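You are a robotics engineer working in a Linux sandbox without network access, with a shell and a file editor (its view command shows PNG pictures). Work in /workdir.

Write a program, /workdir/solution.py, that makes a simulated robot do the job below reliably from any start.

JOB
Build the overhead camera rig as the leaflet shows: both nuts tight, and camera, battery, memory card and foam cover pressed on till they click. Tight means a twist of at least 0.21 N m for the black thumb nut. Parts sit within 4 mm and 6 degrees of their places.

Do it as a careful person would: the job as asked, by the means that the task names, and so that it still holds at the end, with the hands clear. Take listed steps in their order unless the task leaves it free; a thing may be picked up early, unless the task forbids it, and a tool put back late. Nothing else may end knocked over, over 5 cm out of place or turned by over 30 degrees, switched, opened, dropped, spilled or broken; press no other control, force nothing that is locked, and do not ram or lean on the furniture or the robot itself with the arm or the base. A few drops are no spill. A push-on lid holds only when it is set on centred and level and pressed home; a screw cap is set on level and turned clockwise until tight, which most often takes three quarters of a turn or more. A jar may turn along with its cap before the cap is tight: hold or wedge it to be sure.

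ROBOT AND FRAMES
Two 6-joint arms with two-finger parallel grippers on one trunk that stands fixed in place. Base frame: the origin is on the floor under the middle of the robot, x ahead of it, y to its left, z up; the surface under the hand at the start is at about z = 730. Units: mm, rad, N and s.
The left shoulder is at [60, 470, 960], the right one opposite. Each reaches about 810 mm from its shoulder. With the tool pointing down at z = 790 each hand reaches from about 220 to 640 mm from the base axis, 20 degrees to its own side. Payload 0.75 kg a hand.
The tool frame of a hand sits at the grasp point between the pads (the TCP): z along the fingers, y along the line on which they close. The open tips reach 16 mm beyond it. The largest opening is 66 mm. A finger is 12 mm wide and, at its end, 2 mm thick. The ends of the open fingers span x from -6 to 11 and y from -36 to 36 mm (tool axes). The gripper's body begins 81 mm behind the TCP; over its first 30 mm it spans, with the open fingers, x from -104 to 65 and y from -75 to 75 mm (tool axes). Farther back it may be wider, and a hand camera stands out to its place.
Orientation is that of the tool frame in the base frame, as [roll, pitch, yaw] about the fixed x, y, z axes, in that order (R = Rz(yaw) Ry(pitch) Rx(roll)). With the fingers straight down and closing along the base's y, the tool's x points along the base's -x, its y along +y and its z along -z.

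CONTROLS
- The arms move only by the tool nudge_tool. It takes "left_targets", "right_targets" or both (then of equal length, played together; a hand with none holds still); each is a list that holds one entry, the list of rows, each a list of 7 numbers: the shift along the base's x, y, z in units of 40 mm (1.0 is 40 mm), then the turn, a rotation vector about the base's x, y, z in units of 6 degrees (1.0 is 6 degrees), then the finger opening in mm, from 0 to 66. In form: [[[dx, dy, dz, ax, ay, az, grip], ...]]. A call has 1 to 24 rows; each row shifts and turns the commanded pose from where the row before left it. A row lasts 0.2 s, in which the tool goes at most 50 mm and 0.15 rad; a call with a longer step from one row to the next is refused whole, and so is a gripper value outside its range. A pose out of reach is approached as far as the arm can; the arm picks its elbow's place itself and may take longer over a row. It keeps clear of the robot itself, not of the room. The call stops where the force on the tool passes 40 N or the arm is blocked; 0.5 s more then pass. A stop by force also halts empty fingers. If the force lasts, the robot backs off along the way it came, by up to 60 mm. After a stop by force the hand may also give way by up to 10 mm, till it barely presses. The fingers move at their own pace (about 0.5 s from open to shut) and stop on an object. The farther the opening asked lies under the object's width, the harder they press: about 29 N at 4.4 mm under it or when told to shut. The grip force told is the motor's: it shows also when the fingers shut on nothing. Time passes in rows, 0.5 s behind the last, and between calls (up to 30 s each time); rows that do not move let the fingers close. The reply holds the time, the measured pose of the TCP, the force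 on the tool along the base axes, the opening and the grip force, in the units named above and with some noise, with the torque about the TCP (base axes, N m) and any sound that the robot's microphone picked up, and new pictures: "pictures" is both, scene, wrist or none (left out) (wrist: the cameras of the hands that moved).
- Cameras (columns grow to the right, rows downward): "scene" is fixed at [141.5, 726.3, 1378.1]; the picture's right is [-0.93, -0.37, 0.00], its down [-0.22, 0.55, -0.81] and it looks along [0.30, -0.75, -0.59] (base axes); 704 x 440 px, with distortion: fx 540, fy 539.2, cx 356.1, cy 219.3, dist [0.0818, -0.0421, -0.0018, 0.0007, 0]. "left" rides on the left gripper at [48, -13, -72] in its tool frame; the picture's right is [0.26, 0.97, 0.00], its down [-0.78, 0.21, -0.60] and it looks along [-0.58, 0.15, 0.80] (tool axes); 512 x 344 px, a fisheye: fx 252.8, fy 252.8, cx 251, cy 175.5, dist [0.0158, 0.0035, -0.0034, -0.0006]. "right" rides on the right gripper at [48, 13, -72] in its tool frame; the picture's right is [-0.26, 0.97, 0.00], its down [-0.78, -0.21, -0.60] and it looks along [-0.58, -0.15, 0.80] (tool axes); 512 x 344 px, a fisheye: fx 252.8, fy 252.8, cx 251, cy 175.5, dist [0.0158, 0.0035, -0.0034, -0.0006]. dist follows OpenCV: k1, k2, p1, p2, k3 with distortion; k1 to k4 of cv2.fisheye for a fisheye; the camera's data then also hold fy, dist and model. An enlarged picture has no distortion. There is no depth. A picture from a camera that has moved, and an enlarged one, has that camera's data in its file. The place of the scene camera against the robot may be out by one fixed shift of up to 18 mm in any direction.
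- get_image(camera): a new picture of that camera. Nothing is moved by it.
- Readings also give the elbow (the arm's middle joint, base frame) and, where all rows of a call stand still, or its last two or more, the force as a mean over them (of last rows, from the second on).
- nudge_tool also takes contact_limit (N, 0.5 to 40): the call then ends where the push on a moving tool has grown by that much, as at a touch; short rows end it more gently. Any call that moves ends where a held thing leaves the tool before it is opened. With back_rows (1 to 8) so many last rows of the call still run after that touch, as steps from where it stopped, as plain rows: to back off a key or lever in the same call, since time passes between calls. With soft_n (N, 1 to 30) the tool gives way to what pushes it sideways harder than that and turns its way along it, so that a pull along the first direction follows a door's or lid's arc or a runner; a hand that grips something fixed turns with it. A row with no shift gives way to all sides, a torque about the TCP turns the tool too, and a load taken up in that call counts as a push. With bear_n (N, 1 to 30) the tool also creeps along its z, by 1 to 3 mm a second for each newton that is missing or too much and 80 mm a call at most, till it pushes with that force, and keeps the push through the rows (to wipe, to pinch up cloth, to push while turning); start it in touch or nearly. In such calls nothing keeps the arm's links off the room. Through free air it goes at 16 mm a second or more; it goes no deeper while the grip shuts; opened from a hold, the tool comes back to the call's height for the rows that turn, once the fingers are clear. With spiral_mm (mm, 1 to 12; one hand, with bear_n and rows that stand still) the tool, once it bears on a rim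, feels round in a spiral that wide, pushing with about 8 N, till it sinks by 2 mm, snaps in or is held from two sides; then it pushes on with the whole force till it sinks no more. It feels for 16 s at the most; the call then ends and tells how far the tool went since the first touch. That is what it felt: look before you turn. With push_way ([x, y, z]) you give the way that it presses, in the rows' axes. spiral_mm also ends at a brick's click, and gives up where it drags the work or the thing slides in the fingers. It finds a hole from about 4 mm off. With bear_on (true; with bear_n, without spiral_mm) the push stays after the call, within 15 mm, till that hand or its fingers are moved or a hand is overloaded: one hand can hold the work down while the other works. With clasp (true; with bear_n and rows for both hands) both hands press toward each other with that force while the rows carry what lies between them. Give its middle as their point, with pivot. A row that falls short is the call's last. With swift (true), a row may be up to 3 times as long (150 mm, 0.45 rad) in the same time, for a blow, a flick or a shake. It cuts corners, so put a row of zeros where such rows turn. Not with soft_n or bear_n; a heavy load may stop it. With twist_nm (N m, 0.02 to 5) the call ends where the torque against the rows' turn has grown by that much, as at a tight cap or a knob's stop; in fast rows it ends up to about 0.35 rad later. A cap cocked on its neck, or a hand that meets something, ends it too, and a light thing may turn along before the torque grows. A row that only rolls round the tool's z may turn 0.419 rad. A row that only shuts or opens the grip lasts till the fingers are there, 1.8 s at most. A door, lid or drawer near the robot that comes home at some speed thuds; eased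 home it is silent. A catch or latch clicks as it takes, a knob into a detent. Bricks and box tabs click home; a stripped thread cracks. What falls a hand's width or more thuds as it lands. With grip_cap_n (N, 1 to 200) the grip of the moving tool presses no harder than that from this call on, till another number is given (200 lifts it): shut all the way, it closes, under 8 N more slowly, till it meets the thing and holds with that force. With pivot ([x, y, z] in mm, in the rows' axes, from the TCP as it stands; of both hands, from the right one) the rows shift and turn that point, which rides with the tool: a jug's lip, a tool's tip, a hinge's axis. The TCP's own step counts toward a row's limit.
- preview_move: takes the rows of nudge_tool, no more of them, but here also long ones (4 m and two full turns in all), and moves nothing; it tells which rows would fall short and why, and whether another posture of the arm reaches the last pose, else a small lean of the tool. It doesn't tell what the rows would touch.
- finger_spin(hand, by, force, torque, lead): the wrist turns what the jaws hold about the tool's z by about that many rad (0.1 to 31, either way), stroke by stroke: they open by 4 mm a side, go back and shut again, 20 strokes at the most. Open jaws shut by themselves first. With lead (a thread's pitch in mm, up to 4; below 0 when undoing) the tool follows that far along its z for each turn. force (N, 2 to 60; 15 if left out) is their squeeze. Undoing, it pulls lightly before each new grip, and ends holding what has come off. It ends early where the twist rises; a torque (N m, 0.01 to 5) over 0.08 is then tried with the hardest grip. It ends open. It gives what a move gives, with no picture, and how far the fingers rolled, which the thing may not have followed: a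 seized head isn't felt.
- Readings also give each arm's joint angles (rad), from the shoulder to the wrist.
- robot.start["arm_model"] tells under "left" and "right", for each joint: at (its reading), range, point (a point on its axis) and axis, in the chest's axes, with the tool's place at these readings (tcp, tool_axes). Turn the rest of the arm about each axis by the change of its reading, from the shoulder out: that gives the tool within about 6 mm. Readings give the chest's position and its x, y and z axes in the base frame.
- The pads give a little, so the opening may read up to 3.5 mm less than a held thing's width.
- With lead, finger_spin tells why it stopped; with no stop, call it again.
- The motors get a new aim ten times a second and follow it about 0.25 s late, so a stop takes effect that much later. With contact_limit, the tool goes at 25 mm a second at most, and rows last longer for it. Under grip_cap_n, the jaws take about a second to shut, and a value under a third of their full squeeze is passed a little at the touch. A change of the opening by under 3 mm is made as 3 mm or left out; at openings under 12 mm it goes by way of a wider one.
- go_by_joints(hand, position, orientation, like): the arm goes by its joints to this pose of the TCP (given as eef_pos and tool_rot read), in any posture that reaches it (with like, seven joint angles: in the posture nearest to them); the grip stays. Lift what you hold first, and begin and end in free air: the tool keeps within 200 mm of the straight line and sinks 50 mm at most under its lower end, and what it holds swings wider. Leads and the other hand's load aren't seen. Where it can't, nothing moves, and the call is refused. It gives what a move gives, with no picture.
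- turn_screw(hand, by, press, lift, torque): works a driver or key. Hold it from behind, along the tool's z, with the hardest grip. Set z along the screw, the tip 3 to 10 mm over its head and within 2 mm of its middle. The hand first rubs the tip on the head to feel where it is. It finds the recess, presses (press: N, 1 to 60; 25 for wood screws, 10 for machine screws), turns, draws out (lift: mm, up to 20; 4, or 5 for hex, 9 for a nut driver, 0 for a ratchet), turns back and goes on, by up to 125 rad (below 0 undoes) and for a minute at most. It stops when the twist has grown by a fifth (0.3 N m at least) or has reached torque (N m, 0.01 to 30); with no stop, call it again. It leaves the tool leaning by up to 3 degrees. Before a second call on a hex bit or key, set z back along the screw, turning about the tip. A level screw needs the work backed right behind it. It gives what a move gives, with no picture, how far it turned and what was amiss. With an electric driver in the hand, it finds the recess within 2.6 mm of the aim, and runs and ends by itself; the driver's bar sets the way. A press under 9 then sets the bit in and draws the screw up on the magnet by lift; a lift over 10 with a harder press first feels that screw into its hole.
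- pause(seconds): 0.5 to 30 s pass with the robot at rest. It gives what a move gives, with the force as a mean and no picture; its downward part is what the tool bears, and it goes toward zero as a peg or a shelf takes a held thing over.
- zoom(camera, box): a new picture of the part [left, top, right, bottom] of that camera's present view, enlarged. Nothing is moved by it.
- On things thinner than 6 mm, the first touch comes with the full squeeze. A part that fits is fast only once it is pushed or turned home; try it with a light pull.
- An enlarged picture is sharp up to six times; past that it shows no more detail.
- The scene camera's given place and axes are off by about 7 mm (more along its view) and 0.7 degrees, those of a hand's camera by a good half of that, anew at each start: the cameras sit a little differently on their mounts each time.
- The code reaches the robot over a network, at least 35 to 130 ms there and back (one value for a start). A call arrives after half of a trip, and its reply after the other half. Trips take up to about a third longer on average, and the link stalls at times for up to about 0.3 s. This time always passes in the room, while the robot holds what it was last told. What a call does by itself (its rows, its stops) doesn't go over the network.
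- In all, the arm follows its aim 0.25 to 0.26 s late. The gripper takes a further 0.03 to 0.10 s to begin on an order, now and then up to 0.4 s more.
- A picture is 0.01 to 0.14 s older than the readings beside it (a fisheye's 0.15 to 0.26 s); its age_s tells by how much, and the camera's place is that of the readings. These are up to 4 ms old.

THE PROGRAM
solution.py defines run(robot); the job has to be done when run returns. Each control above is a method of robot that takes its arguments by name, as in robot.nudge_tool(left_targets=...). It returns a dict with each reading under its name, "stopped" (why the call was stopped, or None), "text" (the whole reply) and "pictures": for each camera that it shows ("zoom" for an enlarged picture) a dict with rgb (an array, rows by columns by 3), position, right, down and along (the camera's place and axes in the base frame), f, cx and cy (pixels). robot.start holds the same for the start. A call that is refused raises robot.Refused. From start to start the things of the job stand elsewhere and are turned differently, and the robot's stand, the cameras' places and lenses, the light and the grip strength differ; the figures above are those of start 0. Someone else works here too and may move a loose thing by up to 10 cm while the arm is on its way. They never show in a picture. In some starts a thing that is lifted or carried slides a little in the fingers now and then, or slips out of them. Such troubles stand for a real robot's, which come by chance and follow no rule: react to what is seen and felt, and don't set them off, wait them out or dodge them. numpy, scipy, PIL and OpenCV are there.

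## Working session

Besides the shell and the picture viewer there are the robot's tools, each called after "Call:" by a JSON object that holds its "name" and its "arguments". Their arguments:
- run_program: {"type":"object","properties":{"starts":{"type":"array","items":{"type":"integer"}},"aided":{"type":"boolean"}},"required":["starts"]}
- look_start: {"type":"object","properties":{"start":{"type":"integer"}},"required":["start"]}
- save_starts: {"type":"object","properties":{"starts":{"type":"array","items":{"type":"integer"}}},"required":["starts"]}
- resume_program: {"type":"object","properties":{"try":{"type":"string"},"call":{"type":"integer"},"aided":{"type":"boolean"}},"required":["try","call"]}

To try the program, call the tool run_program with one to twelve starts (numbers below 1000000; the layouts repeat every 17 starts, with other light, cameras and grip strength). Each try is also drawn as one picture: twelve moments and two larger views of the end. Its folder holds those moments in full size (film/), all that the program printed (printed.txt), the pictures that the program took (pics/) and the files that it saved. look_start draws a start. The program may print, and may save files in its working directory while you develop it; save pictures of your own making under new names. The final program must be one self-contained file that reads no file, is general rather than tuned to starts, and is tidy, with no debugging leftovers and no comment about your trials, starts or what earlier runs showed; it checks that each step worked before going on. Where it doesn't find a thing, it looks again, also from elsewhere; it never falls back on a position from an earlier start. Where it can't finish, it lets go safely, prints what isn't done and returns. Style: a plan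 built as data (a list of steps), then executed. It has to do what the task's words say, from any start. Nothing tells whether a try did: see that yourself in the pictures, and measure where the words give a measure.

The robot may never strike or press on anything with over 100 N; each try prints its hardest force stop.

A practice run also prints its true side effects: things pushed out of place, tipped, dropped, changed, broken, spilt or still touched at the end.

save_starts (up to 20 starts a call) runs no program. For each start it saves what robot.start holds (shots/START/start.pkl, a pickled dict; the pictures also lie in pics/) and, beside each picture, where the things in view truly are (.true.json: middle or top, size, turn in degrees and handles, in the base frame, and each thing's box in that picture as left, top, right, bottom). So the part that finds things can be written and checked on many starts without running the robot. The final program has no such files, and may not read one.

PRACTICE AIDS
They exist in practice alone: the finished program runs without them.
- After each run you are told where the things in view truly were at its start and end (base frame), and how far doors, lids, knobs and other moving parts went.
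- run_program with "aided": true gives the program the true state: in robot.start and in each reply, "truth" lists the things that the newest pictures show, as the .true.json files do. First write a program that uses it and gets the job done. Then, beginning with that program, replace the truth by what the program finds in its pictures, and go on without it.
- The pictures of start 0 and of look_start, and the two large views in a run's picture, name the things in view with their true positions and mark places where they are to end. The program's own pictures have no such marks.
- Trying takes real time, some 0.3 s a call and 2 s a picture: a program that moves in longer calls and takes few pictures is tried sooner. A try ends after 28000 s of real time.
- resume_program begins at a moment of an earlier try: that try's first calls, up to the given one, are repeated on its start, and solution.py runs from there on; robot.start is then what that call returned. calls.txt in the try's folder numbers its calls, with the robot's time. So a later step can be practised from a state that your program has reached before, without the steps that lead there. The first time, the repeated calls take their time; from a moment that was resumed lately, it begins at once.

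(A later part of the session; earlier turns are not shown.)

```bash
cd /workdir && cat src/k_plan.py src/m_skill.py
```

```text
# ---------------------------------------------------------------- choosing how to grip

FINGER_ROOM, GRIP_ERROR = 8.0, 3.0
REGRASP, DETOUR = 2.5, 50

# A hand that holds a thing by a grasp, firm or makeshift, and comes in from so far back. T is the thing's pose, turned
# to suit the grasp; q holds the postures at the stations, and before is the same hold where the thing was earlier.
Hold = namedtuple('Hold', 'cost hand grasp width back firm T q before', defaults=[None] * 8)
NO_HOLD = Hold(np.inf)


def cheapest(holds):
    return min(holds, key=lambda hold: hold.cost, default=NO_HOLD)


def opening_for(width):
    return min(width + 2 * FINGER_ROOM, WIDEST)


def lift_for(thing):
    return 25.0 if thing.parent is None else thing.lift


def stations(tools, rise, back):
    """The tool's poses on the way up from a grasp, and last the one from which it comes in or to which it backs off."""
    heights = np.linspace(0, rise, int(rise / 30) + 2)
    return np.stack([shift(z=h) @ tools for h in heights] + [tools @ shift(z=-back / 2), tools @ shift(z=-back)], -3)


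class Planner(Finder):
    """Chooses grasps that serve both where a thing lies and where it goes, with a regrasp between if need be."""

    def grasps(self, hand, thing, makeshifts=False):
        """The holds, not yet placed anywhere, that leave the thing itself clear of the gripper.
        After setbacks their costs are shaken, so that other ones get a turn."""
        kind, holds = thing.kind, []
        usable = (kind.costs < MAKESHIFT) | makeshifts
        for width in np.unique(kind.widths[usable]):
            k = np.flatnonzero((kind.widths == width) & usable)
            tool = np.concatenate([finger_blocks(width + 4), hand.body])
            room = np.min([clearance(spread_blocks(kind.grasps[k] @ shift(z=-back), tool), kind.blocks) for back in (0, 20, 40)], 0)
            k = k[room > 1]
            for cost, grasp, back in zip(kind.costs[k], kind.grasps[k], kind.standoff(kind.grasps[k], width)):
                extra = 0.8 * hand.hides(kind, inv(grasp), width) + self.chance.uniform(0, 0.5 * max(self.setbacks - 1, 0))
                holds.append(Hold(cost + extra, hand, grasp, width, back, cost < MAKESHIFT))
        return holds

    def reach(self, hand, tools, rise, back):
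        """The postures along the stations of each tool pose, for either bend of the wrist, and their strain."""
        qs = hand.angles(stations(tools, rise, back)).swapaxes(-2, -3)
        cost = strain(qs)
        cost = 0.5 * (cost.max(-1) + cost[..., 0]) + hand.unease(qs[..., 0, :])
        cost[np.abs(qs - qs[..., :1, :]).max((-1, -2)) > 1.3] = np.inf
        lowest = (tools[..., 2, :3] @ hand.body.reshape(-1, 3).T).min(-1) + tools[..., 2, 3]
        cost[lowest < TABLE_Z + 4] = np.inf
        return cost, qs

    def placed(self, holds, thing, T, rise, without=()):
        """Those of one hand's holds that work with the thing at the pose T, each at its best posture."""
        if not holds:
            return []
        hand, poses = holds[0].hand, T @ thing.kind.alike
        cost, qs = self.reach(hand, poses @ np.array([hold.grasp for hold in holds])[:, None], rise,
                              np.array([hold.back for hold in holds])[:, None])
        cost, qs = cost.reshape(len(holds), -1), qs.reshape(len(holds), -1, *qs.shape[-2:])
        widths, fixed = np.array([hold.width for hold in holds]), self.obstacles((thing, *without))
        best, choice = np.full(len(holds), np.inf), np.zeros(len(holds), int)
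        for trial in np.argsort(cost, 1).T[:20]:
            pending = np.flatnonzero(cost[np.arange(len(holds)), trial] < best - 0.1)
            for width in np.unique(widths[pending]):
                k = pending[widths[pending] == width]
                blocks = hand.blocks_at(qs[k, trial[k]], opening_for(width))
                room = np.minimum(clearance(blocks[:, :8], fixed), clearance(blocks[:, 8:], fixed) / 2 - 1)
                room = room.reshape(len(k), -1).min(1)
                total = np.where(room > 1, cost[k, trial[k]] + 3 / np.maximum(room, 1) - 3 / 14, np.inf)
                choice[k] = np.where(total < best[k], trial[k], choice[k])
                best[k] = np.minimum(best[k], total)
        return [hold._replace(cost=hold.cost + best[i], T=poses[choice[i] // 2], q=qs[i, choice[i]], before=hold)
                for i, hold in enumerate(holds) if np.isfinite(best[i])]

    def swing(self, hold, thing):
        """The turns about its upright axis, in degrees, between which the hand can go with the thing."""
        hand, angles = hold.hand, np.arange(-90, 91, 6)
        qs = hand.angles(hold.T @ turn('z', angles) @ hold.grasp)[:, int(hold.q[0][4] < 0)]
        blocks, fixed = hand.blocks_at(qs, opening_for(hold.width)), self.obstacles([thing])
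        free = (strain(qs) < 4) & (clearance(blocks[:, :8], fixed) > 1) & (clearance(blocks[:, 8:], fixed) > 10)
        free[1:] &= np.abs(np.diff(qs, axis=0)).max(1) < 0.3
        return (max(angles[~free & (angles > 0)].min(initial=96) - 6, 0), min(angles[~free & (angles < 0)].max(initial=-96) + 6, 0))

    def turning_hold(self, thing, seat, rise):
        """The best hold for screwing the thing down to its seat: one with long strokes, and as nearly from above as may be."""
        holds = [hold for hand in self.hands for hold in self.placed(self.grasps(hand, thing), thing, seat, rise)]
        return cheapest(hold._replace(cost=hold.cost + (120 / (np.ptp(self.swing(hold, thing)) + 1)) ** 2 + 2 * hold.grasp[2, 2])
                        for hold in holds)

    def hopes(self, holds, thing, poses):
        """For each pose of the thing a lower bound of the cost of any of one hand's holds there."""
        if not holds:
            return np.full(len(poses), np.inf)
        alike = thing.kind.alike[::max(len(thing.kind.alike) // 8, 1)]
        tools = poses[:, None, None] @ alike[:, None] @ np.array([hold.grasp for hold in holds])
        return (strain(holds[0].hand.angles(tools)).min(-1) + [hold.cost for hold in holds]).min((1, 2))

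    def spots(self, thing, rests):
        """Poses of the thing, in the given rests, on free parts of the board and of the foot's plate."""
        radius = max(norm((rest[:3, :3] @ thing.kind.size)[:2]) for rest in rests) / 2
        on_board = [self.board.T @ shift(x, y) for x in np.arange(-165 + radius, 150, 24) for y in np.arange(-324, 325, 36)]
        on_foot = [self.foot.T @ shift(x, y, PLATE) for x in (radius - 54, 0) for y in (-70, -35, 0, 35, 70)]
        places = np.array(on_board + on_foot)
        pad = np.array([block(2 * radius + 10, 2 * radius + 10, 3, 60)])
        places = places[clearance(spread_blocks(places, pad), self.obstacles([thing])) > 0]
        return (places[:, None] @ np.concatenate([thing.kind.headings(rest, 30) for rest in rests])).reshape(-1, 4, 4)

    def meetings(self, thing, rests):
        """Poses in the air over the board, turned like the given rests, where one hand may pass the thing to the other."""
        x = self.board.T[0, 3]
        places = np.array([shift(x + dx, y, z) for dx in (-110, -50) for y in (-70, 0, 70) for z in (820, 900, 1000)])
        poses = (places[:, None] @ np.concatenate([thing.kind.headings(rest, 22.5) for rest in rests])).reshape(-1, 4, 4)
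        return poses[clearance(spread_blocks(poses, thing.kind.blocks), self.obstacles([thing])) > 25]

    def pairs(self, gives, takes):
        """The cheapest pair of holds by which two hands can have the thing at once."""
        def blocks(hold):
            return hold.hand.blocks_at(hold.q[[0, -2, -1]], opening_for(hold.width))

        best = (NO_HOLD, NO_HOLD)
        if not gives or not takes:
            return best
        costs, bodies = np.array([take.cost for take in takes]), np.array([blocks(take) for take in takes])
        tools = np.array([take.T @ take.grasp for take in takes])
        for give in sorted(gives, key=lambda hold: hold.cost):
            tool = give.T @ give.grasp
            k = np.flatnonzero((give.cost + costs + 0.6 < best[0].cost + best[1].cost)
                               & ((norm(tools[:, :3, 3] - tool[:3, 3], 1) > 24) | (np.abs(tools[:, :3, 1] @ tool[:3, 1]) < 0.3)))
            room, body = np.full(len(k), FAR), blocks(give)
            for mine, theirs in ((0, 0), (0, 1), (1, 0), (0, 2), (2, 0)):
                room = np.minimum(room, clearance(bodies[k, theirs], body[mine]))
                k, room = k[room > 3], room[room > 3]
            total = costs[k] + 15 / room
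            if len(k) and give.cost + total.min() < best[0].cost + best[1].cost:
                best = (give, takes[k[total.argmin()]]._replace(cost=total.min()))
        return best

    def regrasp(self, thing, firsts, lasts, bound, penalty):
        """The cheapest way, under the bound, from one of the first holds to one of the last:
        the hold that leaves the thing, the one that takes it again, and whether they meet in the air."""
        firsts, lasts = ({hand: sorted((h for h in holds if h.hand is hand), key=lambda hold: hold.cost)[:90]
                          for hand in self.hands} for holds in (firsts, lasts))
        kind, best = thing.kind, (NO_HOLD, NO_HOLD, False)
        options = [(False, kind.rests[:1], 0), (True, kind.rests[:1], 2)] if kind.stands else [(True, kind.rests[:1], 0)]
        for in_air, rests, extra in options + [(True, kind.rests[1:], 6)] * (len(kind.rests) > 1):
            extra += penalty
            if extra + cheapest(sum(firsts.values(), [])).cost + cheapest(sum(lasts.values(), [])).cost > bound:
                continue
            poses = self.meetings(thing, rests) if in_air else self.spots(thing, rests)
            hope = {(i, hand): self.hopes(holds[hand], thing, poses) for i, holds in enumerate((firsts, lasts)) for hand in self.hands}
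            ways = [(hope[0, a][k] + hope[1, b][k] + extra, poses[k], a, b) for k in range(len(poses))
                    for a in self.hands for b in self.hands if a is not b or not in_air]
            ways.sort(key=lambda way: way[0] + 0.6 * self.chance.random())
            fruitful = 0
            for least, T, a, b in ways[:40 if in_air else 250]:
                if least < bound - 0.1 and fruitful < 6:
                    takes = self.placed(lasts[b], thing, T, 25)
                    gives = self.placed(firsts[a], thing, T, 25) if takes else []
                    give, take = self.pairs(gives, takes) if in_air else (cheapest(gives), cheapest(takes))
                    fruitful += give.cost + take.cost < 5
                    if give.cost + take.cost + extra < bound:
                        bound, best = give.cost + take.cost + extra, (give, take, in_air)
        return bound, best

    def detour(self, thing, firsts, firm, lasts):
        """A regrasp to one of the firm holds, if possible to one from which a further regrasp leads to one of the last."""
        for _ in range(8):
            others = [hold._replace(cost=hold.cost + self.chance.uniform(0, 2) + max(hold.grasp[2, 2], 0)) for hold in firm]
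            cost, (give, take, in_air) = self.regrasp(thing, firsts, others, np.inf, DETOUR)
            if not in_air or self.regrasp(thing, [take.before], lasts, DETOUR, 0)[0] < DETOUR:
                break
        return cost, (give, take, in_air)

    def plan(self, thing, seat, rise, penalty):
        """The cost of bringing the thing to the seat, and the next thing to do for it: 'pick', 'insert' or
        'set down' with a hold, or 'pass' with two. A hold that is already taken may be a little too deep.
        Where one regrasp is not enough, it takes a detour, and failing that the thing is laid aside."""
        holder = thing.parent if thing.parent in self.hands else None
        grasps = {hand: self.grasps(hand, thing, self.setbacks > 0) for hand in self.hands}
        firm = [hold for hand in self.hands for hold in grasps[hand] if hold.firm]

        def serving(holds, T, rise):
            return [hold for hand in self.hands for hold in self.placed([h for h in holds if h.hand is hand], thing, T, rise)]

        if holder:
            firsts = [holder.hold._replace(cost=0.0, grasp=inv(thing.local))]
        else:
            firsts = serving(sum(grasps.values(), []), thing.T, lift_for(thing))
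        spare = GRIP_ERROR if holder else 0
        direct = cheapest(serving([first for first in firsts if first.firm], shift(z=spare) @ seat, rise - spare))
        cost, give = direct.cost, NO_HOLD
        if cost > penalty + 1:
            lasts = serving(firm, seat, rise)
            if not firsts or not lasts:
                return np.inf, None, ()
            cost, (give, take, in_air) = self.regrasp(thing, firsts, lasts, cost, penalty)
        if np.isinf(cost):
            cost, (give, take, in_air) = self.detour(thing, firsts, firm, lasts)
        if np.isinf(cost):
            anyhow = min(firsts, key=lambda hold: hold.cost + self.chance.uniform(0, 4))
            return (2 * DETOUR, 'lay aside', [holder]) if holder else (2 * DETOUR, 'pick', [anyhow])
        if not holder:
            return cost, 'pick', [(direct if give is NO_HOLD else give).before]
        if give is NO_HOLD:
            return cost, 'insert', [direct]
        return (cost, 'pass', [give, take]) if in_air else (cost, 'set down', [give])


# ---------------------------------------------------------------- taking and leaving things

# How a thing may have moved in the fingers: a slide downward in mm and a swivel in degrees.
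SLIPS = [(mm, 0) for mm in range(0, 46, 2)] + [(0, s * degrees) for degrees in range(6, 70, 6) for s in SIDES]
# A thing that lies lower than this, in mm, is taken with the fingertips resting on what it lies on.
FLAT = 8


def around(point, size):
    return point + block(2 * size, 2 * size, -size, size)


class Handler(Planner):
    """Picks things up, passes them from hand to hand and sets them down."""

    def lose(self, thing):
        thing.put(None, thing.T, 30, 20)
        thing.known = False

    def face(self, hand, thing):
        """Bring the hand's camera to see the thing from the side; False if there is no place to do so."""
        q = self.viewpoint(hand, thing.centre, 130 + thing.kind.size.max(), lambda cameras: 3 * np.abs(cameras[:, 2, 2] + 0.45),
                           (thing, thing.parent))
        if q is not None:
            self.travel(hand, q)
        return q is not None

    def inspect(self, hand, thing, twins=False):
        """Look at a loose thing close by, and tell it from its look-alike poses if asked; if it is not there, it is lost."""
        for _ in range(2):
            picture = self.snap(hand, thing.blocks.reshape(-1, 3))
            if twins and thing.parent is None:
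                self.tell_apart(hand, picture, thing)
            if self.sight(hand, picture, thing) is not False:
                return
            thing.doubt(4, 4, about=thing.centre)
        carried_off = (thing.built or thing.support is not thing) and self.relocate(thing.support)
        if not (carried_off or thing.built or thing.parent in self.hands):
            self.lose(thing)
        raise Trouble('the %s is not where it was' % thing.name)

    def square_up(self, hand, local, mm, degrees):
        """What the fingers grip is square and centred between them, but may slide and swivel there by about so much."""
        tool, across = inv(local), hand.hold.grasp[:3, 1]
        tool = pose(tool[:3, 3] - across * (across @ (tool[:3, 3] - hand.hold.grasp[:3, 3])),
                    rotation(np.cross(tool[:3, 1], across)) @ tool[:3, :3])
        hand.holds.put(hand, hand.T @ inv(tool), (mm, 0.35, mm), (0.5, degrees, 0.5), hand.T, hand.T[:3, 3])

    def fit_in_fingers(self, hand, eye, picture, *place):
        """Fit the held thing near a place in the fingers, given as to square_up: the evidence for it, the fit and that place."""
        self.square_up(hand, *place)
        fit = self.match(eye, picture, hand.holds)
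        return picture.evidence(fit) if fit and fit.score > 0.35 else 0.0, fit, place

    def likely_slips(self, hand, eye, picture, local):
        """The few places in the fingers, after a slip from the given one, at which the held thing fits the picture best."""
        thing, view, down = hand.holds, inv(eye.camera.T) @ hand.T, unit(-hand.T[2, :3] * (1, 0, 1))
        places = [shift(*mm * down) @ turn('y', degrees) @ local for mm, degrees in SLIPS
                  if mm < 0.6 * thing.kind.size.max() and not thing.kind.give]
        fits = [(picture.evidence(fit), place) for place in places for fit in picture.slide(thing.shape, view @ place, 12, 1)]
        return [local] + [place for _, place in sorted(fits, key=lambda entry: -entry[0])[:3]]

    def sight_in_fingers(self, hand, eye):
        """Find, with one hand's camera, how the thing sits in the fingers; False if it does not show."""
        before = centre = hand.holds.local
        picture = self.snap(eye, hand.holds.blocks.reshape(-1, 3), 20)
        best = self.fit_in_fingers(hand, eye, picture, before, 1.2, 2.5)
        while True:
            slipped = max((self.fit_in_fingers(hand, eye, picture, place, 3, 5)
                           for place in self.likely_slips(hand, eye, picture, centre)), key=lambda entry: entry[0])
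            if slipped[0] <= 1.1 * best[0] + 15:
                break
            best, centre = slipped, inv(hand.T) @ eye.camera.T @ slipped[1].T
        self.square_up(hand, *best[2])
        if best[0] > 0:
            self.accept(eye, hand.holds, best[1])
        return best[0] > 0

    def check_hold(self, hand, eye=None):
        """Make sure that the thing is still in the fingers, and find how it sits there; True if it has barely moved.
        The eye of the other hand looks too, if it is at hand."""
        thing, before = hand.holds, hand.holds.local
        if not hand.gripping:
            raise Trouble('the %s has slipped out' % thing.name)
        self.square_up(hand, before, 1.5, 3)
        seen = [self.sight_in_fingers(hand, looker) for looker in (None if hand.blind else hand, eye) if looker]
        if seen and not any(seen):
            raise Trouble('the %s does not show in the fingers' % thing.name)
        return norm(gap(inv(before), inv(thing.local)) * (1, 1, 1, 40, 40, 40)) < 5

    def home_in(self, hand, goal, mm):
        """Go to a pose, and make up for what the arm falls short of it; gives how far off it still is."""
        for _ in range(3):
            self.glide({hand: goal}, 9)
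            off = norm(gap(hand.T, goal)[:3])
            if not mm < off < 7:
                break
        return off

    def approach(self, hold, thing):
        """Bring the open fingers round the thing, by sight."""
        hand, planned = hold.hand, hold.T @ hold.grasp
        grasp = inv(thing.T) @ planned
        hand.hold, hand.grip = hold._replace(grasp=grasp, before=None), opening_for(hold.width)
        self.travel(hand, hold.q[-1], hold.q)
        self.inspect(hand, thing, twins=True)
        if norm(gap(planned, thing.T @ grasp) * (1, 1, 1, 50, 50, 50)) > 9:
            raise Trouble('the %s lies otherwise than it seemed to' % thing.name)
        self.home_in(hand, thing.T @ grasp @ shift(z=4 - hold.back), 2.5)
        self.inspect(hand, thing)
        hand.way_out = [thing.T @ grasp @ shift(z=-hold.back)]
        if self.home_in(hand, thing.T @ grasp, 1.6) > 3:
            thing.doubt(3, 4, about=thing.centre)
            raise Trouble('the fingers do not get round the %s' % thing.name)

    def shut(self, hand, thing):
        width = hand.hold.width
        with contextlib.suppress(Stopped):
            self.set_grip(hand, width - thing.kind.give - 8, 4)
        if not hand.gripping or not width - 2 * thing.kind.give - 7 < hand.opening < width + 3:
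            hand.grip = opening_for(width)
            thing.doubt(3, 4, about=thing.centre)
            raise Trouble('the fingers did not shut on the %s' % thing.name)

    def take_over(self, hand, thing):
        kind, hold = thing.kind, hand.hold
        hand.holds, hand.blind = thing, hand.hides(kind, inv(hold.grasp), hold.width)
        if kind.give:
            thing.shape = kind.shape.squeezed(hold.grasp[:3, 1], hand.opening / hold.width)
        self.square_up(hand, inv(hand.T) @ thing.T, 1.2, 2.5)

    def pick(self, thing, hold):
        hand, rise = hold.hand, lift_for(thing)
        self.approach(hold, thing)
        if np.ptp(thing.blocks[..., 2]) < FLAT:
            self.glide({hand: shift(z=-3) @ hand.T}, 3, free=False)
        self.shut(hand, thing)
        if thing.parent is not None:
            thing.parent.doubt((1.5, 1.5, 0), (0, 0, 1))
        self.take_over(hand, thing)
        hand.way_out = [shift(z=rise) @ hand.T]
        self.back_out(hand, 8)
        self.check_hold(hand)

    def back_out(self, hand, pace=12.0):
        """Leave a tight place by the way that was noted on going in."""
        while hand.way_out:
            self.glide({hand: hand.way_out.pop(0)}, pace)

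    def release(self, hand):
        hand.holds = None
        self.set_grip(hand, opening_for(hand.hold.width), 3)
        hand.way_out = [hand.T @ shift(z=-hand.hold.back)]
        self.back_out(hand)

    def confirm_hold(self, hand, eye=None):
        if not self.check_hold(hand, eye):
            raise Trouble('the %s has moved in the fingers' % hand.holds.name)

    def bring(self, hold, station):
        self.travel(hold.hand, hold.q[station], hold.q)
        self.confirm_hold(hold.hand)

    def hand_over(self, thing, give, take):
        self.bring(give, 0)
        T = thing.T @ inv(give.T) @ take.T
        take = take._replace(T=T, q=[nearest(take.hand.angles(T @ take.grasp @ shift(z=-take.back)), take.q[-1])])
        self.approach(take, thing)
        self.shut(take.hand, thing)
        take.hand.way_out = []
        self.take_over(take.hand, thing)
        self.release(give.hand)
        self.check_hold(take.hand)

    def set_down(self, thing, hold):
        hand = hold.hand
        self.bring(hold, -3)
        goal = hold.T @ inv(thing.local)
        hand.way_out = [shift(z=25) @ goal]
        self.glide({hand: shift(z=6) @ goal})
        self.glide({hand: shift(z=-1.5) @ goal}, 4, free=False)
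        thing.put(None, shift(z=hold.T[2, 3] - thing.T[2, 3]) @ upright(thing.T), (1.5, 1.5, 0.4), (0.3, 0.3, 2))
        self.release(hand)
        self.inspect(hand, thing)

    def lay_aside(self, thing, hand):
        """Put down what the hand holds on a free part of the board, however it sits in the fingers, to be found afresh."""
        hold = hand.hold._replace(cost=0.0, grasp=inv(thing.local))
        ways = (turn('z', np.arange(0, 360, 30))[:, None] @ turn('y', np.arange(-90, 91, 7.5)) @ DOWN @ thing.local).reshape(-1, 4, 4)
        corners = spread_blocks(ways, thing.kind.blocks).reshape(len(ways), -1, 3)
        ways = shift(*-corners.mean(1).T[:2], 2 - corners[..., 2].min(1)) @ ways
        rests = np.array(thing.kind.steady)[:, None] @ thing.kind.alike
        askew = 1 - (ways[:, 2, :3] @ rests[..., 2, :3].reshape(-1, 3).T).max(1)
        places = np.array([shift(x, y) for x in range(-120, 121, 40) for y in range(-320, 321, 40)])
        poses = (places[:, None] @ ways).reshape(-1, 4, 4)
        inside = (np.abs(spread_blocks(poses, thing.kind.blocks)[..., :2]) < HALF_BOARD - 30).all((1, 2, 3))
        poses, askew = self.board.T @ poses[inside], np.tile(askew, len(places))[inside]
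        cost = strain(hand.angles(poses @ hold.grasp)).min(1) + 100 * askew + np.abs(poses[:, 1, 3]) / 150
        cost += self.chance.random(len(poses))
        poses, cost = poses[np.argsort(cost)[:3000]], np.sort(cost)[:3000]
        others = np.concatenate([t.blocks[t is self.board:] for t in self.things if t.known and t is not thing])
        room = clearance(spread_blocks(poses, thing.kind.blocks), others)
        for height, T in itertools.product((0, 6, 12), poses[np.argsort(cost + 30 / np.maximum(room - 5, 0.1))[:150]]):
            for there in self.placed([hold], thing, shift(z=height) @ T, 25):
                self.travel(hand, there.q[-3], there.q)
                self.glide({hand: there.T @ hold.grasp}, 5, free=False)
                self.lose(thing)
                return self.release(hand)
        raise Trouble('there is no room to lay the %s aside' % thing.name)

    def empty_hands(self):
        for hand in self.hands:
            if hand.holds:
                self.lay_aside(hand.holds, hand)

    def withdraw(self):
        self.empty_hands()
        for hand in self.hands:
            hand.grip = WIDEST
            self.park(hand)

    def recover(self, setbacks):
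        """After a trouble: note what has left the fingers, get the hands into free air and look at what they hold.
        Every few setbacks they put it down, for a fresh grip."""
        self.setbacks = setbacks
        for hand in self.hands:
            if hand.holds and not hand.gripping:
                self.lose(hand.holds)
                hand.holds, hand.way_out = None, hand.way_out or [hand.T]
            if not hand.holds and hand.way_out:
                self.set_grip(hand, opening_for(hand.hold.width), 3)
            self.back_out(hand)
            if hand.holds:
                with contextlib.suppress(Trouble):
                    self.check_hold(hand)
        if setbacks % 4 == 0:
            self.empty_hands()
```

```bash
cd /workdir && cat src/d_parts.py src/h_look.py src/i_route.py
```

```text
# ---------------------------------------------------------------- the kit
# Each part has its origin in the middle of its underside and stands as it does in the finished rig.

TILTS = np.arange(-180, 180, 7.5)
TOWARD_TIP = np.array([0.23, 0, 1])
# Where the fingers meet a part, the heading along which they close (or from end to end), its width there,
# how poor a grip that is, how far the TCP stays behind that point, and the angles from which the hand may come.
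Grip = namedtuple('Grip', 'point across width cost behind tilts', defaults=(0.0, 0.0, TILTS))
ENDS = None
# The cost of a grip that only serves to get a tumbled part off the board.
MAKESHIFT = 4.0


class Kind:
    """A part's outline, the blocks that bound it, its colour, how it may be gripped, how many turns about its upright
    axis leave it alike, the turns by which it may have tumbled, other poses in which it looks much the same,
    where it has a red tab, lines that run across its stripes, its weight in N, the height of the props that it lies on,
    and how far it gives in a grip."""

    def __init__(self, shape, blocks, colour, grips=(), turns=1, tumbles=(), twins=(), tab=None, stripes=(),
                 weight=0.2, props=0, give=0):
        self.shape, self.blocks, self.colour = shape, np.array(blocks), colour
        self.twins, self.tab, self.stripes, self.weight, self.give = twins, tab, stripes, weight, give
        self.size = shape.high - shape.low
        self.rests = [shift(*-carry(T, shape.centre)[:2], props - carry(T, shape.corners)[:, 2].min()) @ T
                      for T in (SAME, *tumbles)]
        self.alike = turn('z', np.arange(turns) * 360 / turns)
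        self.round = turns > 4
        self.rock = np.minimum(60 / np.roll(np.maximum(self.size, np.roll(self.size, 1)), 1), 1.5)
        self.stands = self.size[2] < 2.6 * self.size[:2].min()
        self.steady = self.rests[not self.stands:]
        grasps = [(shift(*grip.point) @ (turn('x', 90) if grip.across is ENDS else turn('z', grip.across - 90)) @ turn('z', flip)
                   @ turn('y', -tilt) @ DOWN @ shift(*-grip.behind * TOWARD_TIP), grip.width, grip.cost)
                  for grip in grips for flip in ((0, 180) if turns == 1 or grip.across is ENDS else (0,)) for tilt in grip.tilts]
        self.grasps, self.widths, self.costs = (np.array([g[i] for g in grasps]) for i in range(3))

    def headings(self, rest, step):
        """A rest turned about the vertical in steps of about so many degrees, as far as the turns differ."""
        period = 360 / len(self.alike) if abs(rest[2, 2]) > 0.9 else 360
        return turn('z', np.linspace(0, period, int(np.ceil(period / step)), endpoint=False)) @ rest

    def standoff(self, grasps, width):
        """For each grasp, how far back the fingertips are clear of the part even if the hand is off to one side."""
        tips = np.array([span(-5, 10, -width / 2, width / 2, 0, 16)])
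        near = [clearance(spread_blocks(grasps @ shift(z=-back), tips), self.blocks) < 6 for back in (36, 46, 56)]
        return 36 + 10 * np.sum(near, 0)


def mark(sx, sy, z, x=0.0, y=0.0):
    """The outline of a flat rectangle on a level face."""
    return stack((sx, sy, z + 0.02), (sx - 0.02, sy - 0.02, z + 0.02), x=x, y=y)


def ring(r, z, y=0.0, n=32):
    """The outline of a flat circle on a level face."""
    return lathe((r, z + 0.02), (r - 0.01, z + 0.02), y=y, n=n)


def makeshift(across, width, *points, behind=11):
    return [Grip(point, across, width, MAKESHIFT, behind, TILTS[::2]) for point in points]


def by_edges(across, width, *points):
    """Grips with the very fingertips on the edges of a thin part that lies flat."""
    return [Grip(point, across, width, MAKESHIFT + abs(lean) / 10, 15.3 + abs(lean) / 10, np.arange(-180, 180, 90) + lean)
            for point in points for lean in (0, 7.5, -7.5, 15, -15, 25, -25)]


SIDES = (1, -1)
ON_FACE, ON_BACK, ON_SIDE, ON_FLANK, ON_HEAD = turn('y', 90), turn('y', -90), turn('x', 90), turn('x', -90), turn('x', 180)
POST_Y, POST_LENGTH, PLATE = 150, 190, 10

BOARD = Kind(Shape(box(380, 780, -12, 0), spacing=5),
             [block(380, 780, -12, 0), block(8, 100, 0, 14, -95)] + [block(56, 16, 0, 14, -95, s * 124) for s in SIDES], 'cream')

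FOOT = Kind(
    Shape(box(122.7, 343.2, 0, 10),
          *[stack((36, 36, 10), (36, 36, 55), (21, 21, 55), (21, 21, 10), y=s * POST_Y) for s in SIDES],
          lathe((45.75, 10.01), (42.75, 10.01), n=48), mark(30, 3, 10), mark(3, 30, 10), spacing=1.5),
    [block(124, 344, 0, 10)] + [block(36, 36, 10, 55, y=s * POST_Y) for s in SIDES], 'dark',
    [Grip((0, POST_Y, 42), across, 36) for across in (0, 90, 180, 270)], turns=2)

POST = Kind(
    Shape(stack((0, 0, 0), (16, 16, 0), (20, 20, 3), (20, 20, 187), (16, 16, 190), (0, 0, 190)),
          lathe((3.8, 190), (3.8, 205), (1.05, 214), (0, 214), n=16)),
    [block(20, 20, 0, 190), block(8, 8, 190, 214)], 'pale',
    [Grip((0, 0, z), 90, 20, abs(z - 120) / 100) for z in (60, 90, 120, 145, 170)] + [Grip((0, 0, 110), 90, 20, 1.5, 9)]
    + makeshift(90, 20, *[(0, 0, z) for z in (30, 60, 90, 140, 170)]),
    turns=4, tumbles=[ON_SIDE], twins=[shift(z=POST_LENGTH) @ ON_HEAD], weight=1.3)

SLEEVE = Kind(
    Shape(stack((30, 30, 0), (30, 30, 36), (21.4, 21.4, 36), (21.4, 21.4, 0), (30, 30, 0))),
    [block(30, 30, 0, 36)], 'red',
    [Grip((0, 0, z), 90, 30, cost) for z, cost in ((20, 0), (25, 0.2))] + [Grip((0, 0, 20), 90, 30, 1.5, 5)]
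    + makeshift(90, 30, (0, 0, 18), behind=17) + makeshift(ENDS, 36, (13, 0, 18), behind=4),
    turns=4, tumbles=[ON_SIDE])

PANEL = Kind(
    Shape(stack((30, 30, 0), (30, 30, 50), (21.35, 21.35, 50), (21.35, 21.35, 0), (30, 30, 0)),
          box(22.85, 58, 0, 50, x=26.4), *[box(8.9, 3.75, 0, 50, x=42.3, y=s * 27.1) for s in SIDES],
          *[box(4.05, 4, 3, 50, x=44.7, y=s * 23.25) for s in SIDES], box(8.9, 50.5, 0, 3, x=42.3), rough=0.3),
    [block(30, 30, 0, 50), block(23, 58, 0, 50, x=26.4)] + [block(9, 7.5, 0, 50, x=42.3, y=s * 25.2) for s in SIDES], 'dark',
    [Grip((26, 0, z), 90, 58, 0.6) for z in (30, 38)] + [Grip((-3, 0, z), 90, 30, 0.3) for z in (30, 38)]
    + makeshift(ENDS, 50, (26, 0, 25), (26, 15, 25), (26, -15, 25)) + makeshift(90, 58, (26, 0, 25)) + makeshift(90, 30, (-3, 0, 25)),
    tumbles=[ON_FACE, ON_BACK, ON_SIDE, ON_FLANK, ON_HEAD], weight=1.1)

DIFFUSER = Kind(
    Shape(stack((0, 0, 0), (1.2, 40, 0), (4, 48, 4), (4, 48, 60), (1.2, 40, 64), (0, 0, 64))),
    [block(4, 48, 0, 64)], 'pale',
    [Grip((0, y, z), 0, 4, abs(y) / 30) for y in (-14, 0, 14) for z in (30, 45, 58)]
    + by_edges(90, 48, (0, 0, 14), (0, 0, 32), (0, 0, 50)),
    turns=2, tumbles=[ON_FACE])

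MIC_Y = -95
BRIDGE = Kind(
    Shape(box(71.8, 79.1, 0, 7.9), ring(23.6, 7.9), *[box(35.75, 128.4, 0, 7.9, y=s * 103.8) for s in SIDES],
          *[box(53.7, 4, 7.9, 11.5, x=7.65, y=s * 31.5) for s in SIDES], box(5, 59, 7.9, 11.5, x=32),
          lathe((13.5, 7.9), (13.5, 26), (10.4, 26), (10.4, 7.9), y=MIC_Y),
          *[ring(4.95, 7.9, s * POST_Y, 16) for s in SIDES]),
    [span(-36, -24, -39.5, 39.5, 0, 8), span(24, 36, -39.5, 39.5, 0, 11), block(20, 20, 8, 26, y=MIC_Y)]
    + [block(*size, y=s * y) for size, y in (((36, 129, 0, 8), 103.5), ((48, 17, 0, 8), 31), ((48, 4, 8, 11), 31.5)) for s in SIDES],
    'blue', [Grip((-29.3, -2, 4), 0, 13.5, cost, behind) for behind, cost in ((4, 0), (8, 0.3), (11, 0.8))],
    weight=3.2, props=14)

NUT = Kind(
    Shape(lathe((4.3, 0), (8.2, 0), (8.2, 4.9), (13.3, 4.9), (14.7, 5.6), (14.7, 15), (13.55, 16), (4.3, 16), (4.3, 0)), rough=0.4),
    [block(15, 15, 0, 5), block(27, 27, 5, 16)], 'dark',
    [Grip((0, 0, 10.5), 90, 29, cost, behind) for behind, cost in ((2, 0), (5, 0.1), (8, 0.3), (10.5, 0.8))]
    + [Grip((0, 0, 7.5), 90, 29, 2, 11)],
    turns=24, tumbles=[ON_HEAD, ON_SIDE], twins=[shift(z=16) @ ON_HEAD])

LENS = Kind(
    Shape(box(55.1, 55.1, 46.4, 54.2), lathe((0, 0), (18.2, 0), (20.1, 3.7), (20.1, 46.4)), box(12, 15.5, 46.3, 54.2, x=-33.6),
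          lathe((16.85, 54.2), (16.85, 59.7), (15.15, 62), (0, 62)), ring(11.95, 62), rough=0.35),
    [block(37, 37, 0, 46), block(56, 56, 46, 54), block(31, 31, 54, 62), block(12, 16, 46, 54, x=-34)], 'dark',
    [Grip((0, 0, 50.3), 90, 55, cost, behind) for behind, cost in ((12, 0), (15, 0.3))]
    + [Grip((0, s * 17, 50.3), 0, 55, 1.2, 13) for s in SIDES]
    + [Grip((0, 0, 24), across, 40, 1) for across in range(0, 180, 30)],
    tumbles=[ON_FACE, ON_SIDE, ON_FLANK, ON_HEAD], twins=turn('z', (90, 180, 270)), tab=(-34.5, 0, 51), weight=2.2)

CARD_Y, BATTERY_Y = 36, -28.2
CAMERA = Kind(
    Shape(box(55.7, 96, 0, 42), mark(31.8, 5.5, 42, y=CARD_Y), mark(37.85, 19.75, 42, y=BATTERY_Y),
          mark(44.4, 40.3, 42, y=7.2), lathe((17.99, -0.02), (18, -0.02))),
    [block(56, 96, 0, 42)], 'grey',
    [Grip((0, y, z), 0, 56, abs(y) / 30 + (z - 22) / 30, 10) for y in (-16, 0, 16) for z in (22, 30)]
    + makeshift(ENDS, 42, (8, 0, 21), (-8, 0, 21)) + makeshift(0, 56, (0, 30, 21), (0, -30, 21)),
    tumbles=[ON_FACE, ON_BACK, ON_HEAD], twins=[turn('z', 180), *shift(z=42) @ ON_HEAD @ turn('z', (0, 180))], weight=2.5)

CARD = Kind(
    Shape(box(29.9, 3.8, 0, 38)), [block(30, 4, 0, 38)], 'yellow',
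    [Grip((0, 0, z), 90, 4, cost) for z, cost in ((30, 0), (34, 0.2), (38, 0.5))]
    + by_edges(0, 30, (0, 0, 10), (0, 0, 28)) + by_edges(ENDS, 38, (0, 0, 19)),
    turns=2, tumbles=[ON_SIDE], twins=[shift(z=38) @ ON_HEAD], stripes=[[(-11, 0, 4), (11, 0, 4)]])

BATTERY = Kind(
    Shape(box(35.9, 17.9, 0, 42)), [block(36, 18, 0, 42)], 'green',
    [Grip((0, 0, z), 90, 18, cost) for z, cost in ((32, 0), (37, 0.2), (41, 0.5))]
    + [Grip((0, 0, 30), across, width, 2, 10) for across, width in ((0, 36), (90, 18))] + makeshift(ENDS, 42, (0, 0, 21)),
    turns=2, tumbles=[ON_FACE, ON_SIDE], twins=[shift(z=42) @ ON_HEAD], stripes=[[(-13, s * 9, 6), (13, s * 9, 6)] for s in SIDES])

MIC = Kind(
    Shape(lathe((0, 0), (7, 0), (9, 3), (9, 72.5), (7, 76), (0, 76))), [block(17, 17, 0, 76)], 'pale',
    [Grip((0, 0, z), 90, 18) for z in (48, 60)] + [Grip((0, 0, 48), 90, 18, 1.5, 10)] + makeshift(90, 18, (0, 0, 12), (0, 0, 66)),
    turns=24, tumbles=[ON_SIDE], twins=[shift(z=76) @ ON_HEAD], stripes=[[(0, 0, 55), (0, 0, 70)]])

FOAM = Kind(
    Shape(lathe((0, 28), (11, 28), (11, 0), (15, 0), (16.5, 3.1), (16.5, 28), (13, 35.1), (10.5, 36.4), (0, 37)), rough=0.4),
    [block(30, 30, 0, 36)], 'orange',
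    [Grip((0, 0, z), 90, 33, cost) for z, cost in ((18, 0), (21, 0.4))] + [Grip((0, 0, 18), 90, 33, 1.5, 4)],
    turns=24, tumbles=[ON_SIDE, ON_HEAD], twins=[shift(z=36) @ ON_HEAD], give=5)

POST_RACK = Kind(Shape(box(60, 132, 0, 28)), [block(60, 132, 0, 28)], 'brown', turns=2)
DIFFUSER_RACK = Kind(Shape(box(66, 84, 0, 24.5)), [block(66, 84, 0, 24.5)], 'brown', turns=2)
TRAY = Kind(Shape(box(56, 144, 0, 18)), [block(56, 144, 0, 18)], 'brown')

# The kit's racks, where they usually stand on the board, and what they hold.
RACKS = [('post rack', POST_RACK, shift(125, 290), [('post', POST, shift(0, s * 40, 5)) for s in SIDES]),
         ('diffuser rack', DIFFUSER_RACK, shift(-100, 325),
          [('diffuser', DIFFUSER, shift(0, s * 25, 4) @ turn('z', 90)) for s in SIDES]),
         ('tray', TRAY, shift(125, -290), [('microphone', MIC, shift(0, 50, 4)), ('memory card', CARD, shift(0, 0, 6)),
                                           ('battery', BATTERY, shift(0, -50, 8))])]
LOOSE = [('bridge', BRIDGE), ('foot', FOOT), ('camera', CAMERA), ('light panel', PANEL), ('light panel', PANEL),
         ('lens', LENS), ('sleeve', SLEEVE), ('sleeve', SLEEVE), ('foam cover', FOAM), ('nut', NUT), ('nut', NUT)]


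# ---------------------------------------------------------------- looking

GOOD_FIT, TWIN_MARGIN = 0.45, 0.06


class Watcher(Robot):
    """Takes pictures with the hands' cameras and fits the things' shapes to them."""

    def add(self, name, kind):
        self.things.append(Thing(self.belief, name, kind))
        return self.things[-1]

    def snap(self, hand, points=None, margin=12):
        """An enlarged picture that holds the given points of the base frame; without points, the widest one."""
        low, high = np.zeros(2), hand.view_size
        if points is not None:
            pixels = np.clip(hand.pixels(carry(inv(hand.camera.T), points)), low, high)
            low, high = pixels.min(0) - margin, pixels.max(0) + margin
        size = int(np.clip((high - low).max(), 70, hand.view_size[1] - 4))
        left, top = np.clip((low + high - size) / 2, 1, hand.view_size - size - 1).astype(int).tolist()
        view = self.robot.zoom(camera=hand.side, box=[left, top, left + size, top + size])['pictures']['zoom']
        hand.read_view(view)
        return Picture(view)

    def screen(self, picture, hand, sought):
        """Tell the picture what may hide the things sought."""
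        blocks = [t.blocks for t in self.things if t.known and t not in sought and t.kind is not BOARD]
        blocks += [carry(h.T, finger_blocks(h.opening, 1.2)) for h in self.hands] + [self.other(hand).blocks[8:]]
        blocks = carry(inv(hand.camera.T), np.concatenate(blocks))
        picture.screens = blocks[:, BLOCK_FACES].reshape(-1, 3, 3)
        return blocks

    def accept(self, hand, thing, fit):
        """Take a fit into the belief, the less sharply the farther the belief may still have to move."""
        middle = fit.points.mean(0)
        size = 2.5 * np.sqrt(fit.points.var(0).sum())
        surprise = gap(inv(hand.camera.T) @ thing.T, fit.T)
        J = self.belief.jacobian(hand.camera, thing.centre) if isinstance(thing, Thing) else np.zeros((6, len(self.belief.P)))
        mm, rad = np.sqrt(np.diag(J @ self.belief.P @ J.T).reshape(2, 3).sum(1))
        ray = np.r_[unit(middle), 0, 0, 0] * norm(middle) * 0.3 / size
        blur = np.outer(ray, ray) + spread_of(pose(fit.T[:3, 3]), 0.12 + 0.02 * norm(surprise[:3]) + 1.5 * mm * rad,
                                              np.degrees(0.2 / size + 0.03 * norm(surprise[3:]) + 1.5 * rad ** 2), middle)
        self.belief.update(thing, hand.camera, fit.T, fit.information, fit.pull, blur)

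    def match(self, hand, picture, thing):
        """Fit the thing near where it is believed to be; None if too little of it would show."""
        self.screen(picture, hand, [thing])
        prior = inv(hand.camera.T) @ thing.T
        if not picture.shows(thing.shape, prior) or (thing is hand.holds and hand.blind):
            return None
        spread = self.belief.spread(thing, hand.camera)
        spread += spread_of(prior, 0.4, 0.3, carry(prior, thing.shape.centre))
        fit = picture.fit(thing.shape, prior, 2 * spread)
        off = gap(prior, fit.T)
        return Fit(prior) if len(fit.points) < 20 or off @ np.linalg.solve(spread, off) > 45 else fit

    def sight(self, hand, picture, thing, enough=GOOD_FIT):
        """True if the thing is seen near where it is believed to be, False if it is missing, None if it would not show."""
        fit = self.match(hand, picture, thing)
        if fit is not None and fit.score > enough:
            self.accept(hand, thing, fit)
        return fit and bool(fit.score > enough)

    def tell_apart(self, hand, picture, thing):
        """Believe a loose thing to lie in a look-alike pose if that fits the picture clearly better."""
        believed, worth = thing.local, []
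        for twin in (SAME, *thing.kind.twins) if len(thing.kind.twins) else ():
            thing.local = believed @ twin
            fit = self.match(hand, picture, thing)
            score = fit.score + picture.mark_bonus(thing.kind, fit.T) if fit else 0
            worth.append((score + TWIN_MARGIN * (twin is SAME), thing.local))
        thing.local = max(worth, key=lambda entry: entry[0], default=(0, believed))[1]
        if thing.local[:3, :3].ravel() @ believed[:3, :3].ravel() < 2:
            thing.put(None, thing.local, 2, 2)

    def look(self, hand, things, points=None, also=()):
        """Take a picture of the things, or of the given points, and sight each of them in it."""
        if points is None:
            points = np.concatenate([thing.blocks.reshape(-1, 3) for thing in things])
        picture = self.snap(hand, points)
        for thing in also:
            self.sight(hand, picture, thing)
        return [self.sight(hand, picture, thing) for thing in things]

    def check_mount(self, hand):
        """Find how the camera sits on the gripper from a picture of the fingers."""
        shape = finger_shape(hand.opening)
        picture = self.snap(hand, carry(hand.T, shape.corners), 25)
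        fit = picture.fit(shape, inv(hand.camera.local), 2 * self.belief.spread(hand, hand.camera))
        if fit.score > GOOD_FIT:
            self.accept(hand, hand, fit)
        return fit.score > GOOD_FIT


# ---------------------------------------------------------------- getting about

TABLE_Z, BOARD_Z = 730.0, 742.0
ROOM = np.array([span(-500, 1500, -1200, 1200, 600, TABLE_Z)]
                + [block(150, 150, 700, 900, 60, s * 470) for s in SIDES] + [span(-300, 175, -390, 390, 700, 852)])
UNSEEN = np.array([span(230, 850, -620, 560, 700, 975)])
# In the board's frame: what stands round it (the leaflet, the cupboard and the cloth).
ROUND_BOARD = np.array([np.r_[rect(190, 440, -12, 345), rect(60, 440, 310, 410)], span(-260, 700, -900, -660, -12, 1200),
                        span(60, 300, 400, 640, -12, 45)])
TRAVEL_ROOM = (22.0, 11.0)


class Traveller(Watcher):
    """Finds ways round the things, and places to look from."""

    def __init__(self, robot):
        super().__init__(robot)
        self.board = self.add('board', BOARD)
        self.board.put(None, shift(490, 0, BOARD_Z), (80, 80, 1.5), (0.15, 0.15, 3))
        self.surveyed = False
        self.chance = np.random.default_rng(1)

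    def obstacles(self, without=(), arm=None):
        """The blocks of the room and of the things not held, and those of one arm with its load."""
        blocks = [ROOM, carry(self.board.T, ROUND_BOARD) if self.surveyed else UNSEEN]
        blocks += [t.blocks for t in self.things
                   if t.known and t not in without and not any(t is hand.holds for hand in self.hands)]
        if arm is not None:
            blocks.append(arm.blocks_at(arm.q, arm.opening, arm.load if arm.holds not in without else NO_BLOCKS)[0])
        return np.concatenate(blocks)

    def waypoint(self, hand, ends, tree):
        """A random posture to head for: one high over the table, or one that backs off from a posture of the tree."""
        chance = self.chance
        if chance.random() < 0.4:
            q = ends[0] + chance.random() * (ends[1] - ends[0]) + chance.normal((0, -0.5, 0.15, 0, 0, 0), 0.3)
        else:
            q = tree[chance.integers(len(tree))]
            T = hand.frames(q)[-1] @ shift(z=-chance.uniform(0, 80))
            inward = chance.uniform(-0.05, 0.25) * (hand.shoulder - T[:3, 3])
            q = nearest(hand.angles(moved(T, chance.normal(np.r_[inward + (0, 0, 40), 0, 0, 0], [40] * 3 + [0.2] * 3))), q)
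        return np.clip(q, LOWEST, HIGHEST)

    def connect(self, hand, ends, advance):
        """Grow a tree of postures from each end till they meet; gives the chain from one end to the other."""
        trees, parents = [[q] for q in ends], [[None], [None]]

        def grow(side, target):
            k = int(np.argmin(apart(np.array(trees[side]), target)))
            q = advance(trees[side][k], target)
            if q is target or apart(q, trees[side][k]) > 5:
                trees[side].append(q)
                parents[side].append(k)
                return q

        def branch(side):
            k = len(trees[side]) - 1
            while k is not None:
                yield trees[side][k]
                k = parents[side][k]

        for side in (0, 1) * 350:
            q = grow(side, self.waypoint(hand, ends, trees[side]))
            if q is not None and grow(1 - side, q) is q:
                return list(branch(0))[::-1] + list(branch(1))[1:]
        return None

    def shorten(self, chain, advance):
        """Cut the corners of a chain of postures where there is room."""
        for _ in range(25 if len(chain) > 2 else 0):
            i, j = sorted(self.chance.choice(len(chain) - 1, 2, replace=False))
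            a, b = (chain[k] + self.chance.random() * (chain[k + 1] - chain[k]) for k in (i, j))
            if advance(a, b) is b:
                chain = chain[:i + 1] + [a, b] + chain[j + 1:]
        kept = [0]
        while kept[-1] < len(chain) - 1:
            k = kept[-1]
            kept.append(next((j for j in range(len(chain) - 1, k + 1, -1) if advance(chain[k], chain[j]) is chain[j]), k + 1))
        return [chain[k] for k in kept]

    def route(self, hand, goal):
        """Joint readings, one a row, of a free way to the goal, the slower the tighter it is; None if none is found.
        A load stays over the table."""
        fixed, ends = self.obstacles(arm=self.other(hand)), np.array([hand.q, goal])
        opening = hand.opening if hand.holds else max(hand.opening, hand.grip)
        table_edge = self.board.T[0, 3] - BOARD.size[0] / 2

        def room(qs):
            inward = hand.frames(qs)[-1][:, 0, 3] - table_edge
            return np.minimum(clearance(hand.blocks_at(qs, opening, hand.load), fixed), inward if hand.holds else FAR)

        def advance(a, b):
            """How far the arm gets on the straight way from a to b."""
            qs = np.linspace(a, b, int(apart(a, b) / 15) + 2)
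            for k in range(1, len(qs), 16):
                wanted = (at_ends + margin / 200 * apart(qs[k:k + 16, None], ends)).min(1)
                free = room(qs[k:k + 16]) >= np.minimum(wanted, margin)
                if not free.all():
                    return qs[k - 1 + np.argmin(free)]
            return b

        at_ends = np.minimum(0.7 * room(ends), room(ends) - 1)
        for margin in TRAVEL_ROOM:
            chain = [hand.q, goal] if advance(hand.q, goal) is goal else self.connect(hand, ends, advance)
            if chain is not None:
                chain, pace = self.shorten(chain, advance), margin * (1.5 if hand.holds else 2)
                qs = [q for a, b in zip(chain, chain[1:]) for q in hand.sweep(a, b, pace)]
                return qs[:-1] + [0.3 * ([hand.q] + qs)[-2] + 0.7 * goal, goal]
        return None

    def travel(self, hand, goal, later=()):
        """Go to a posture, after the other arm has made way for it, and for the later ones, if it has to."""
        other = self.other(hand)
        crowded = clearance(hand.blocks_at([goal, *later], WIDEST, hand.load), other.blocks).min() < 22
        if crowded and not other.holds:
            self.park(other)
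        path = self.route(hand, goal)
        if path is None and not other.holds:
            self.park(other)
            path = self.route(hand, goal)
        if path is None:
            raise Trouble('no free way for the %s arm' % hand.side)
        self.drive(hand, path)

    def park(self, hand):
        goal = hand.angles(shift(270, 400 * hand.sign, 1090) @ DOWN)[0]
        if apart(hand.q, goal) > 60:
            path = self.route(hand, goal)
            if path is None:
                raise Trouble('no free way to park the %s arm' % hand.side)
            self.drive(hand, path)

    def viewpoint(self, hand, target, distance, wish, ignore=(), avoid=NO_BLOCKS):
        """A posture from which the hand's camera has a clear view of the target from about that distance.
        wish gives a cost for camera poses; the ignored things may be in the view's way."""
        around, down, roll, far = (a.ravel() for a in np.meshgrid(
            np.arange(-180, 180, 20), (8, 20, 35, 50, 65, 80), np.arange(-180, 180, 30), (0.85, 1, 1.25, 1.6, 2.1)))
        cameras = (pose(target) @ turn('z', around) @ turn('y', 90 + down) @ shift(z=-distance * far)
                   @ turn('z', roll) @ turn('x', -10))
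        qs = hand.angles(cameras @ inv(hand.camera.local))
        cost = strain(qs) + hand.unease(qs) + apart(qs, hand.q) / 500 + (wish(cameras) + 3 * np.abs(np.log(far)))[:, None]
        order = np.argsort(cost, None)[:min(np.isfinite(cost).sum(), 900)]
        fixed = np.concatenate([self.obstacles(arm=self.other(hand) if self.other(hand).holds else None), avoid])
        screens = [t.blocks for t in self.things if t.known and t not in ignore and t.kind is not BOARD]
        screens = np.concatenate(screens + [self.other(hand).blocks if self.other(hand).holds else NO_BLOCKS])
        probes = target + np.array([(0, 0, 0), (9, 0, 5), (-9, 0, 5), (0, 9, 5), (0, -9, 5)])
        for first in range(0, len(order), 30):
            chunk = order[first:first + 30]
            room = clearance(hand.blocks_at(qs.reshape(-1, 6)[chunk], WIDEST, hand.load), fixed)
            for k in chunk[room > 25]:
                seen_from = inv(cameras[k // 2])
                if not hidden(carry(seen_from, probes), carry(seen_from, screens)[:, BLOCK_FACES].reshape(-1, 3, 3)).any():
                    return qs.reshape(-1, 6)[k]
        return None


def facing(direction, weight=3.0):
    """A wish for cameras that look in this direction."""
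    return lambda cameras: weight * norm(cameras[:, :3, 2] - unit(direction), 1)
```

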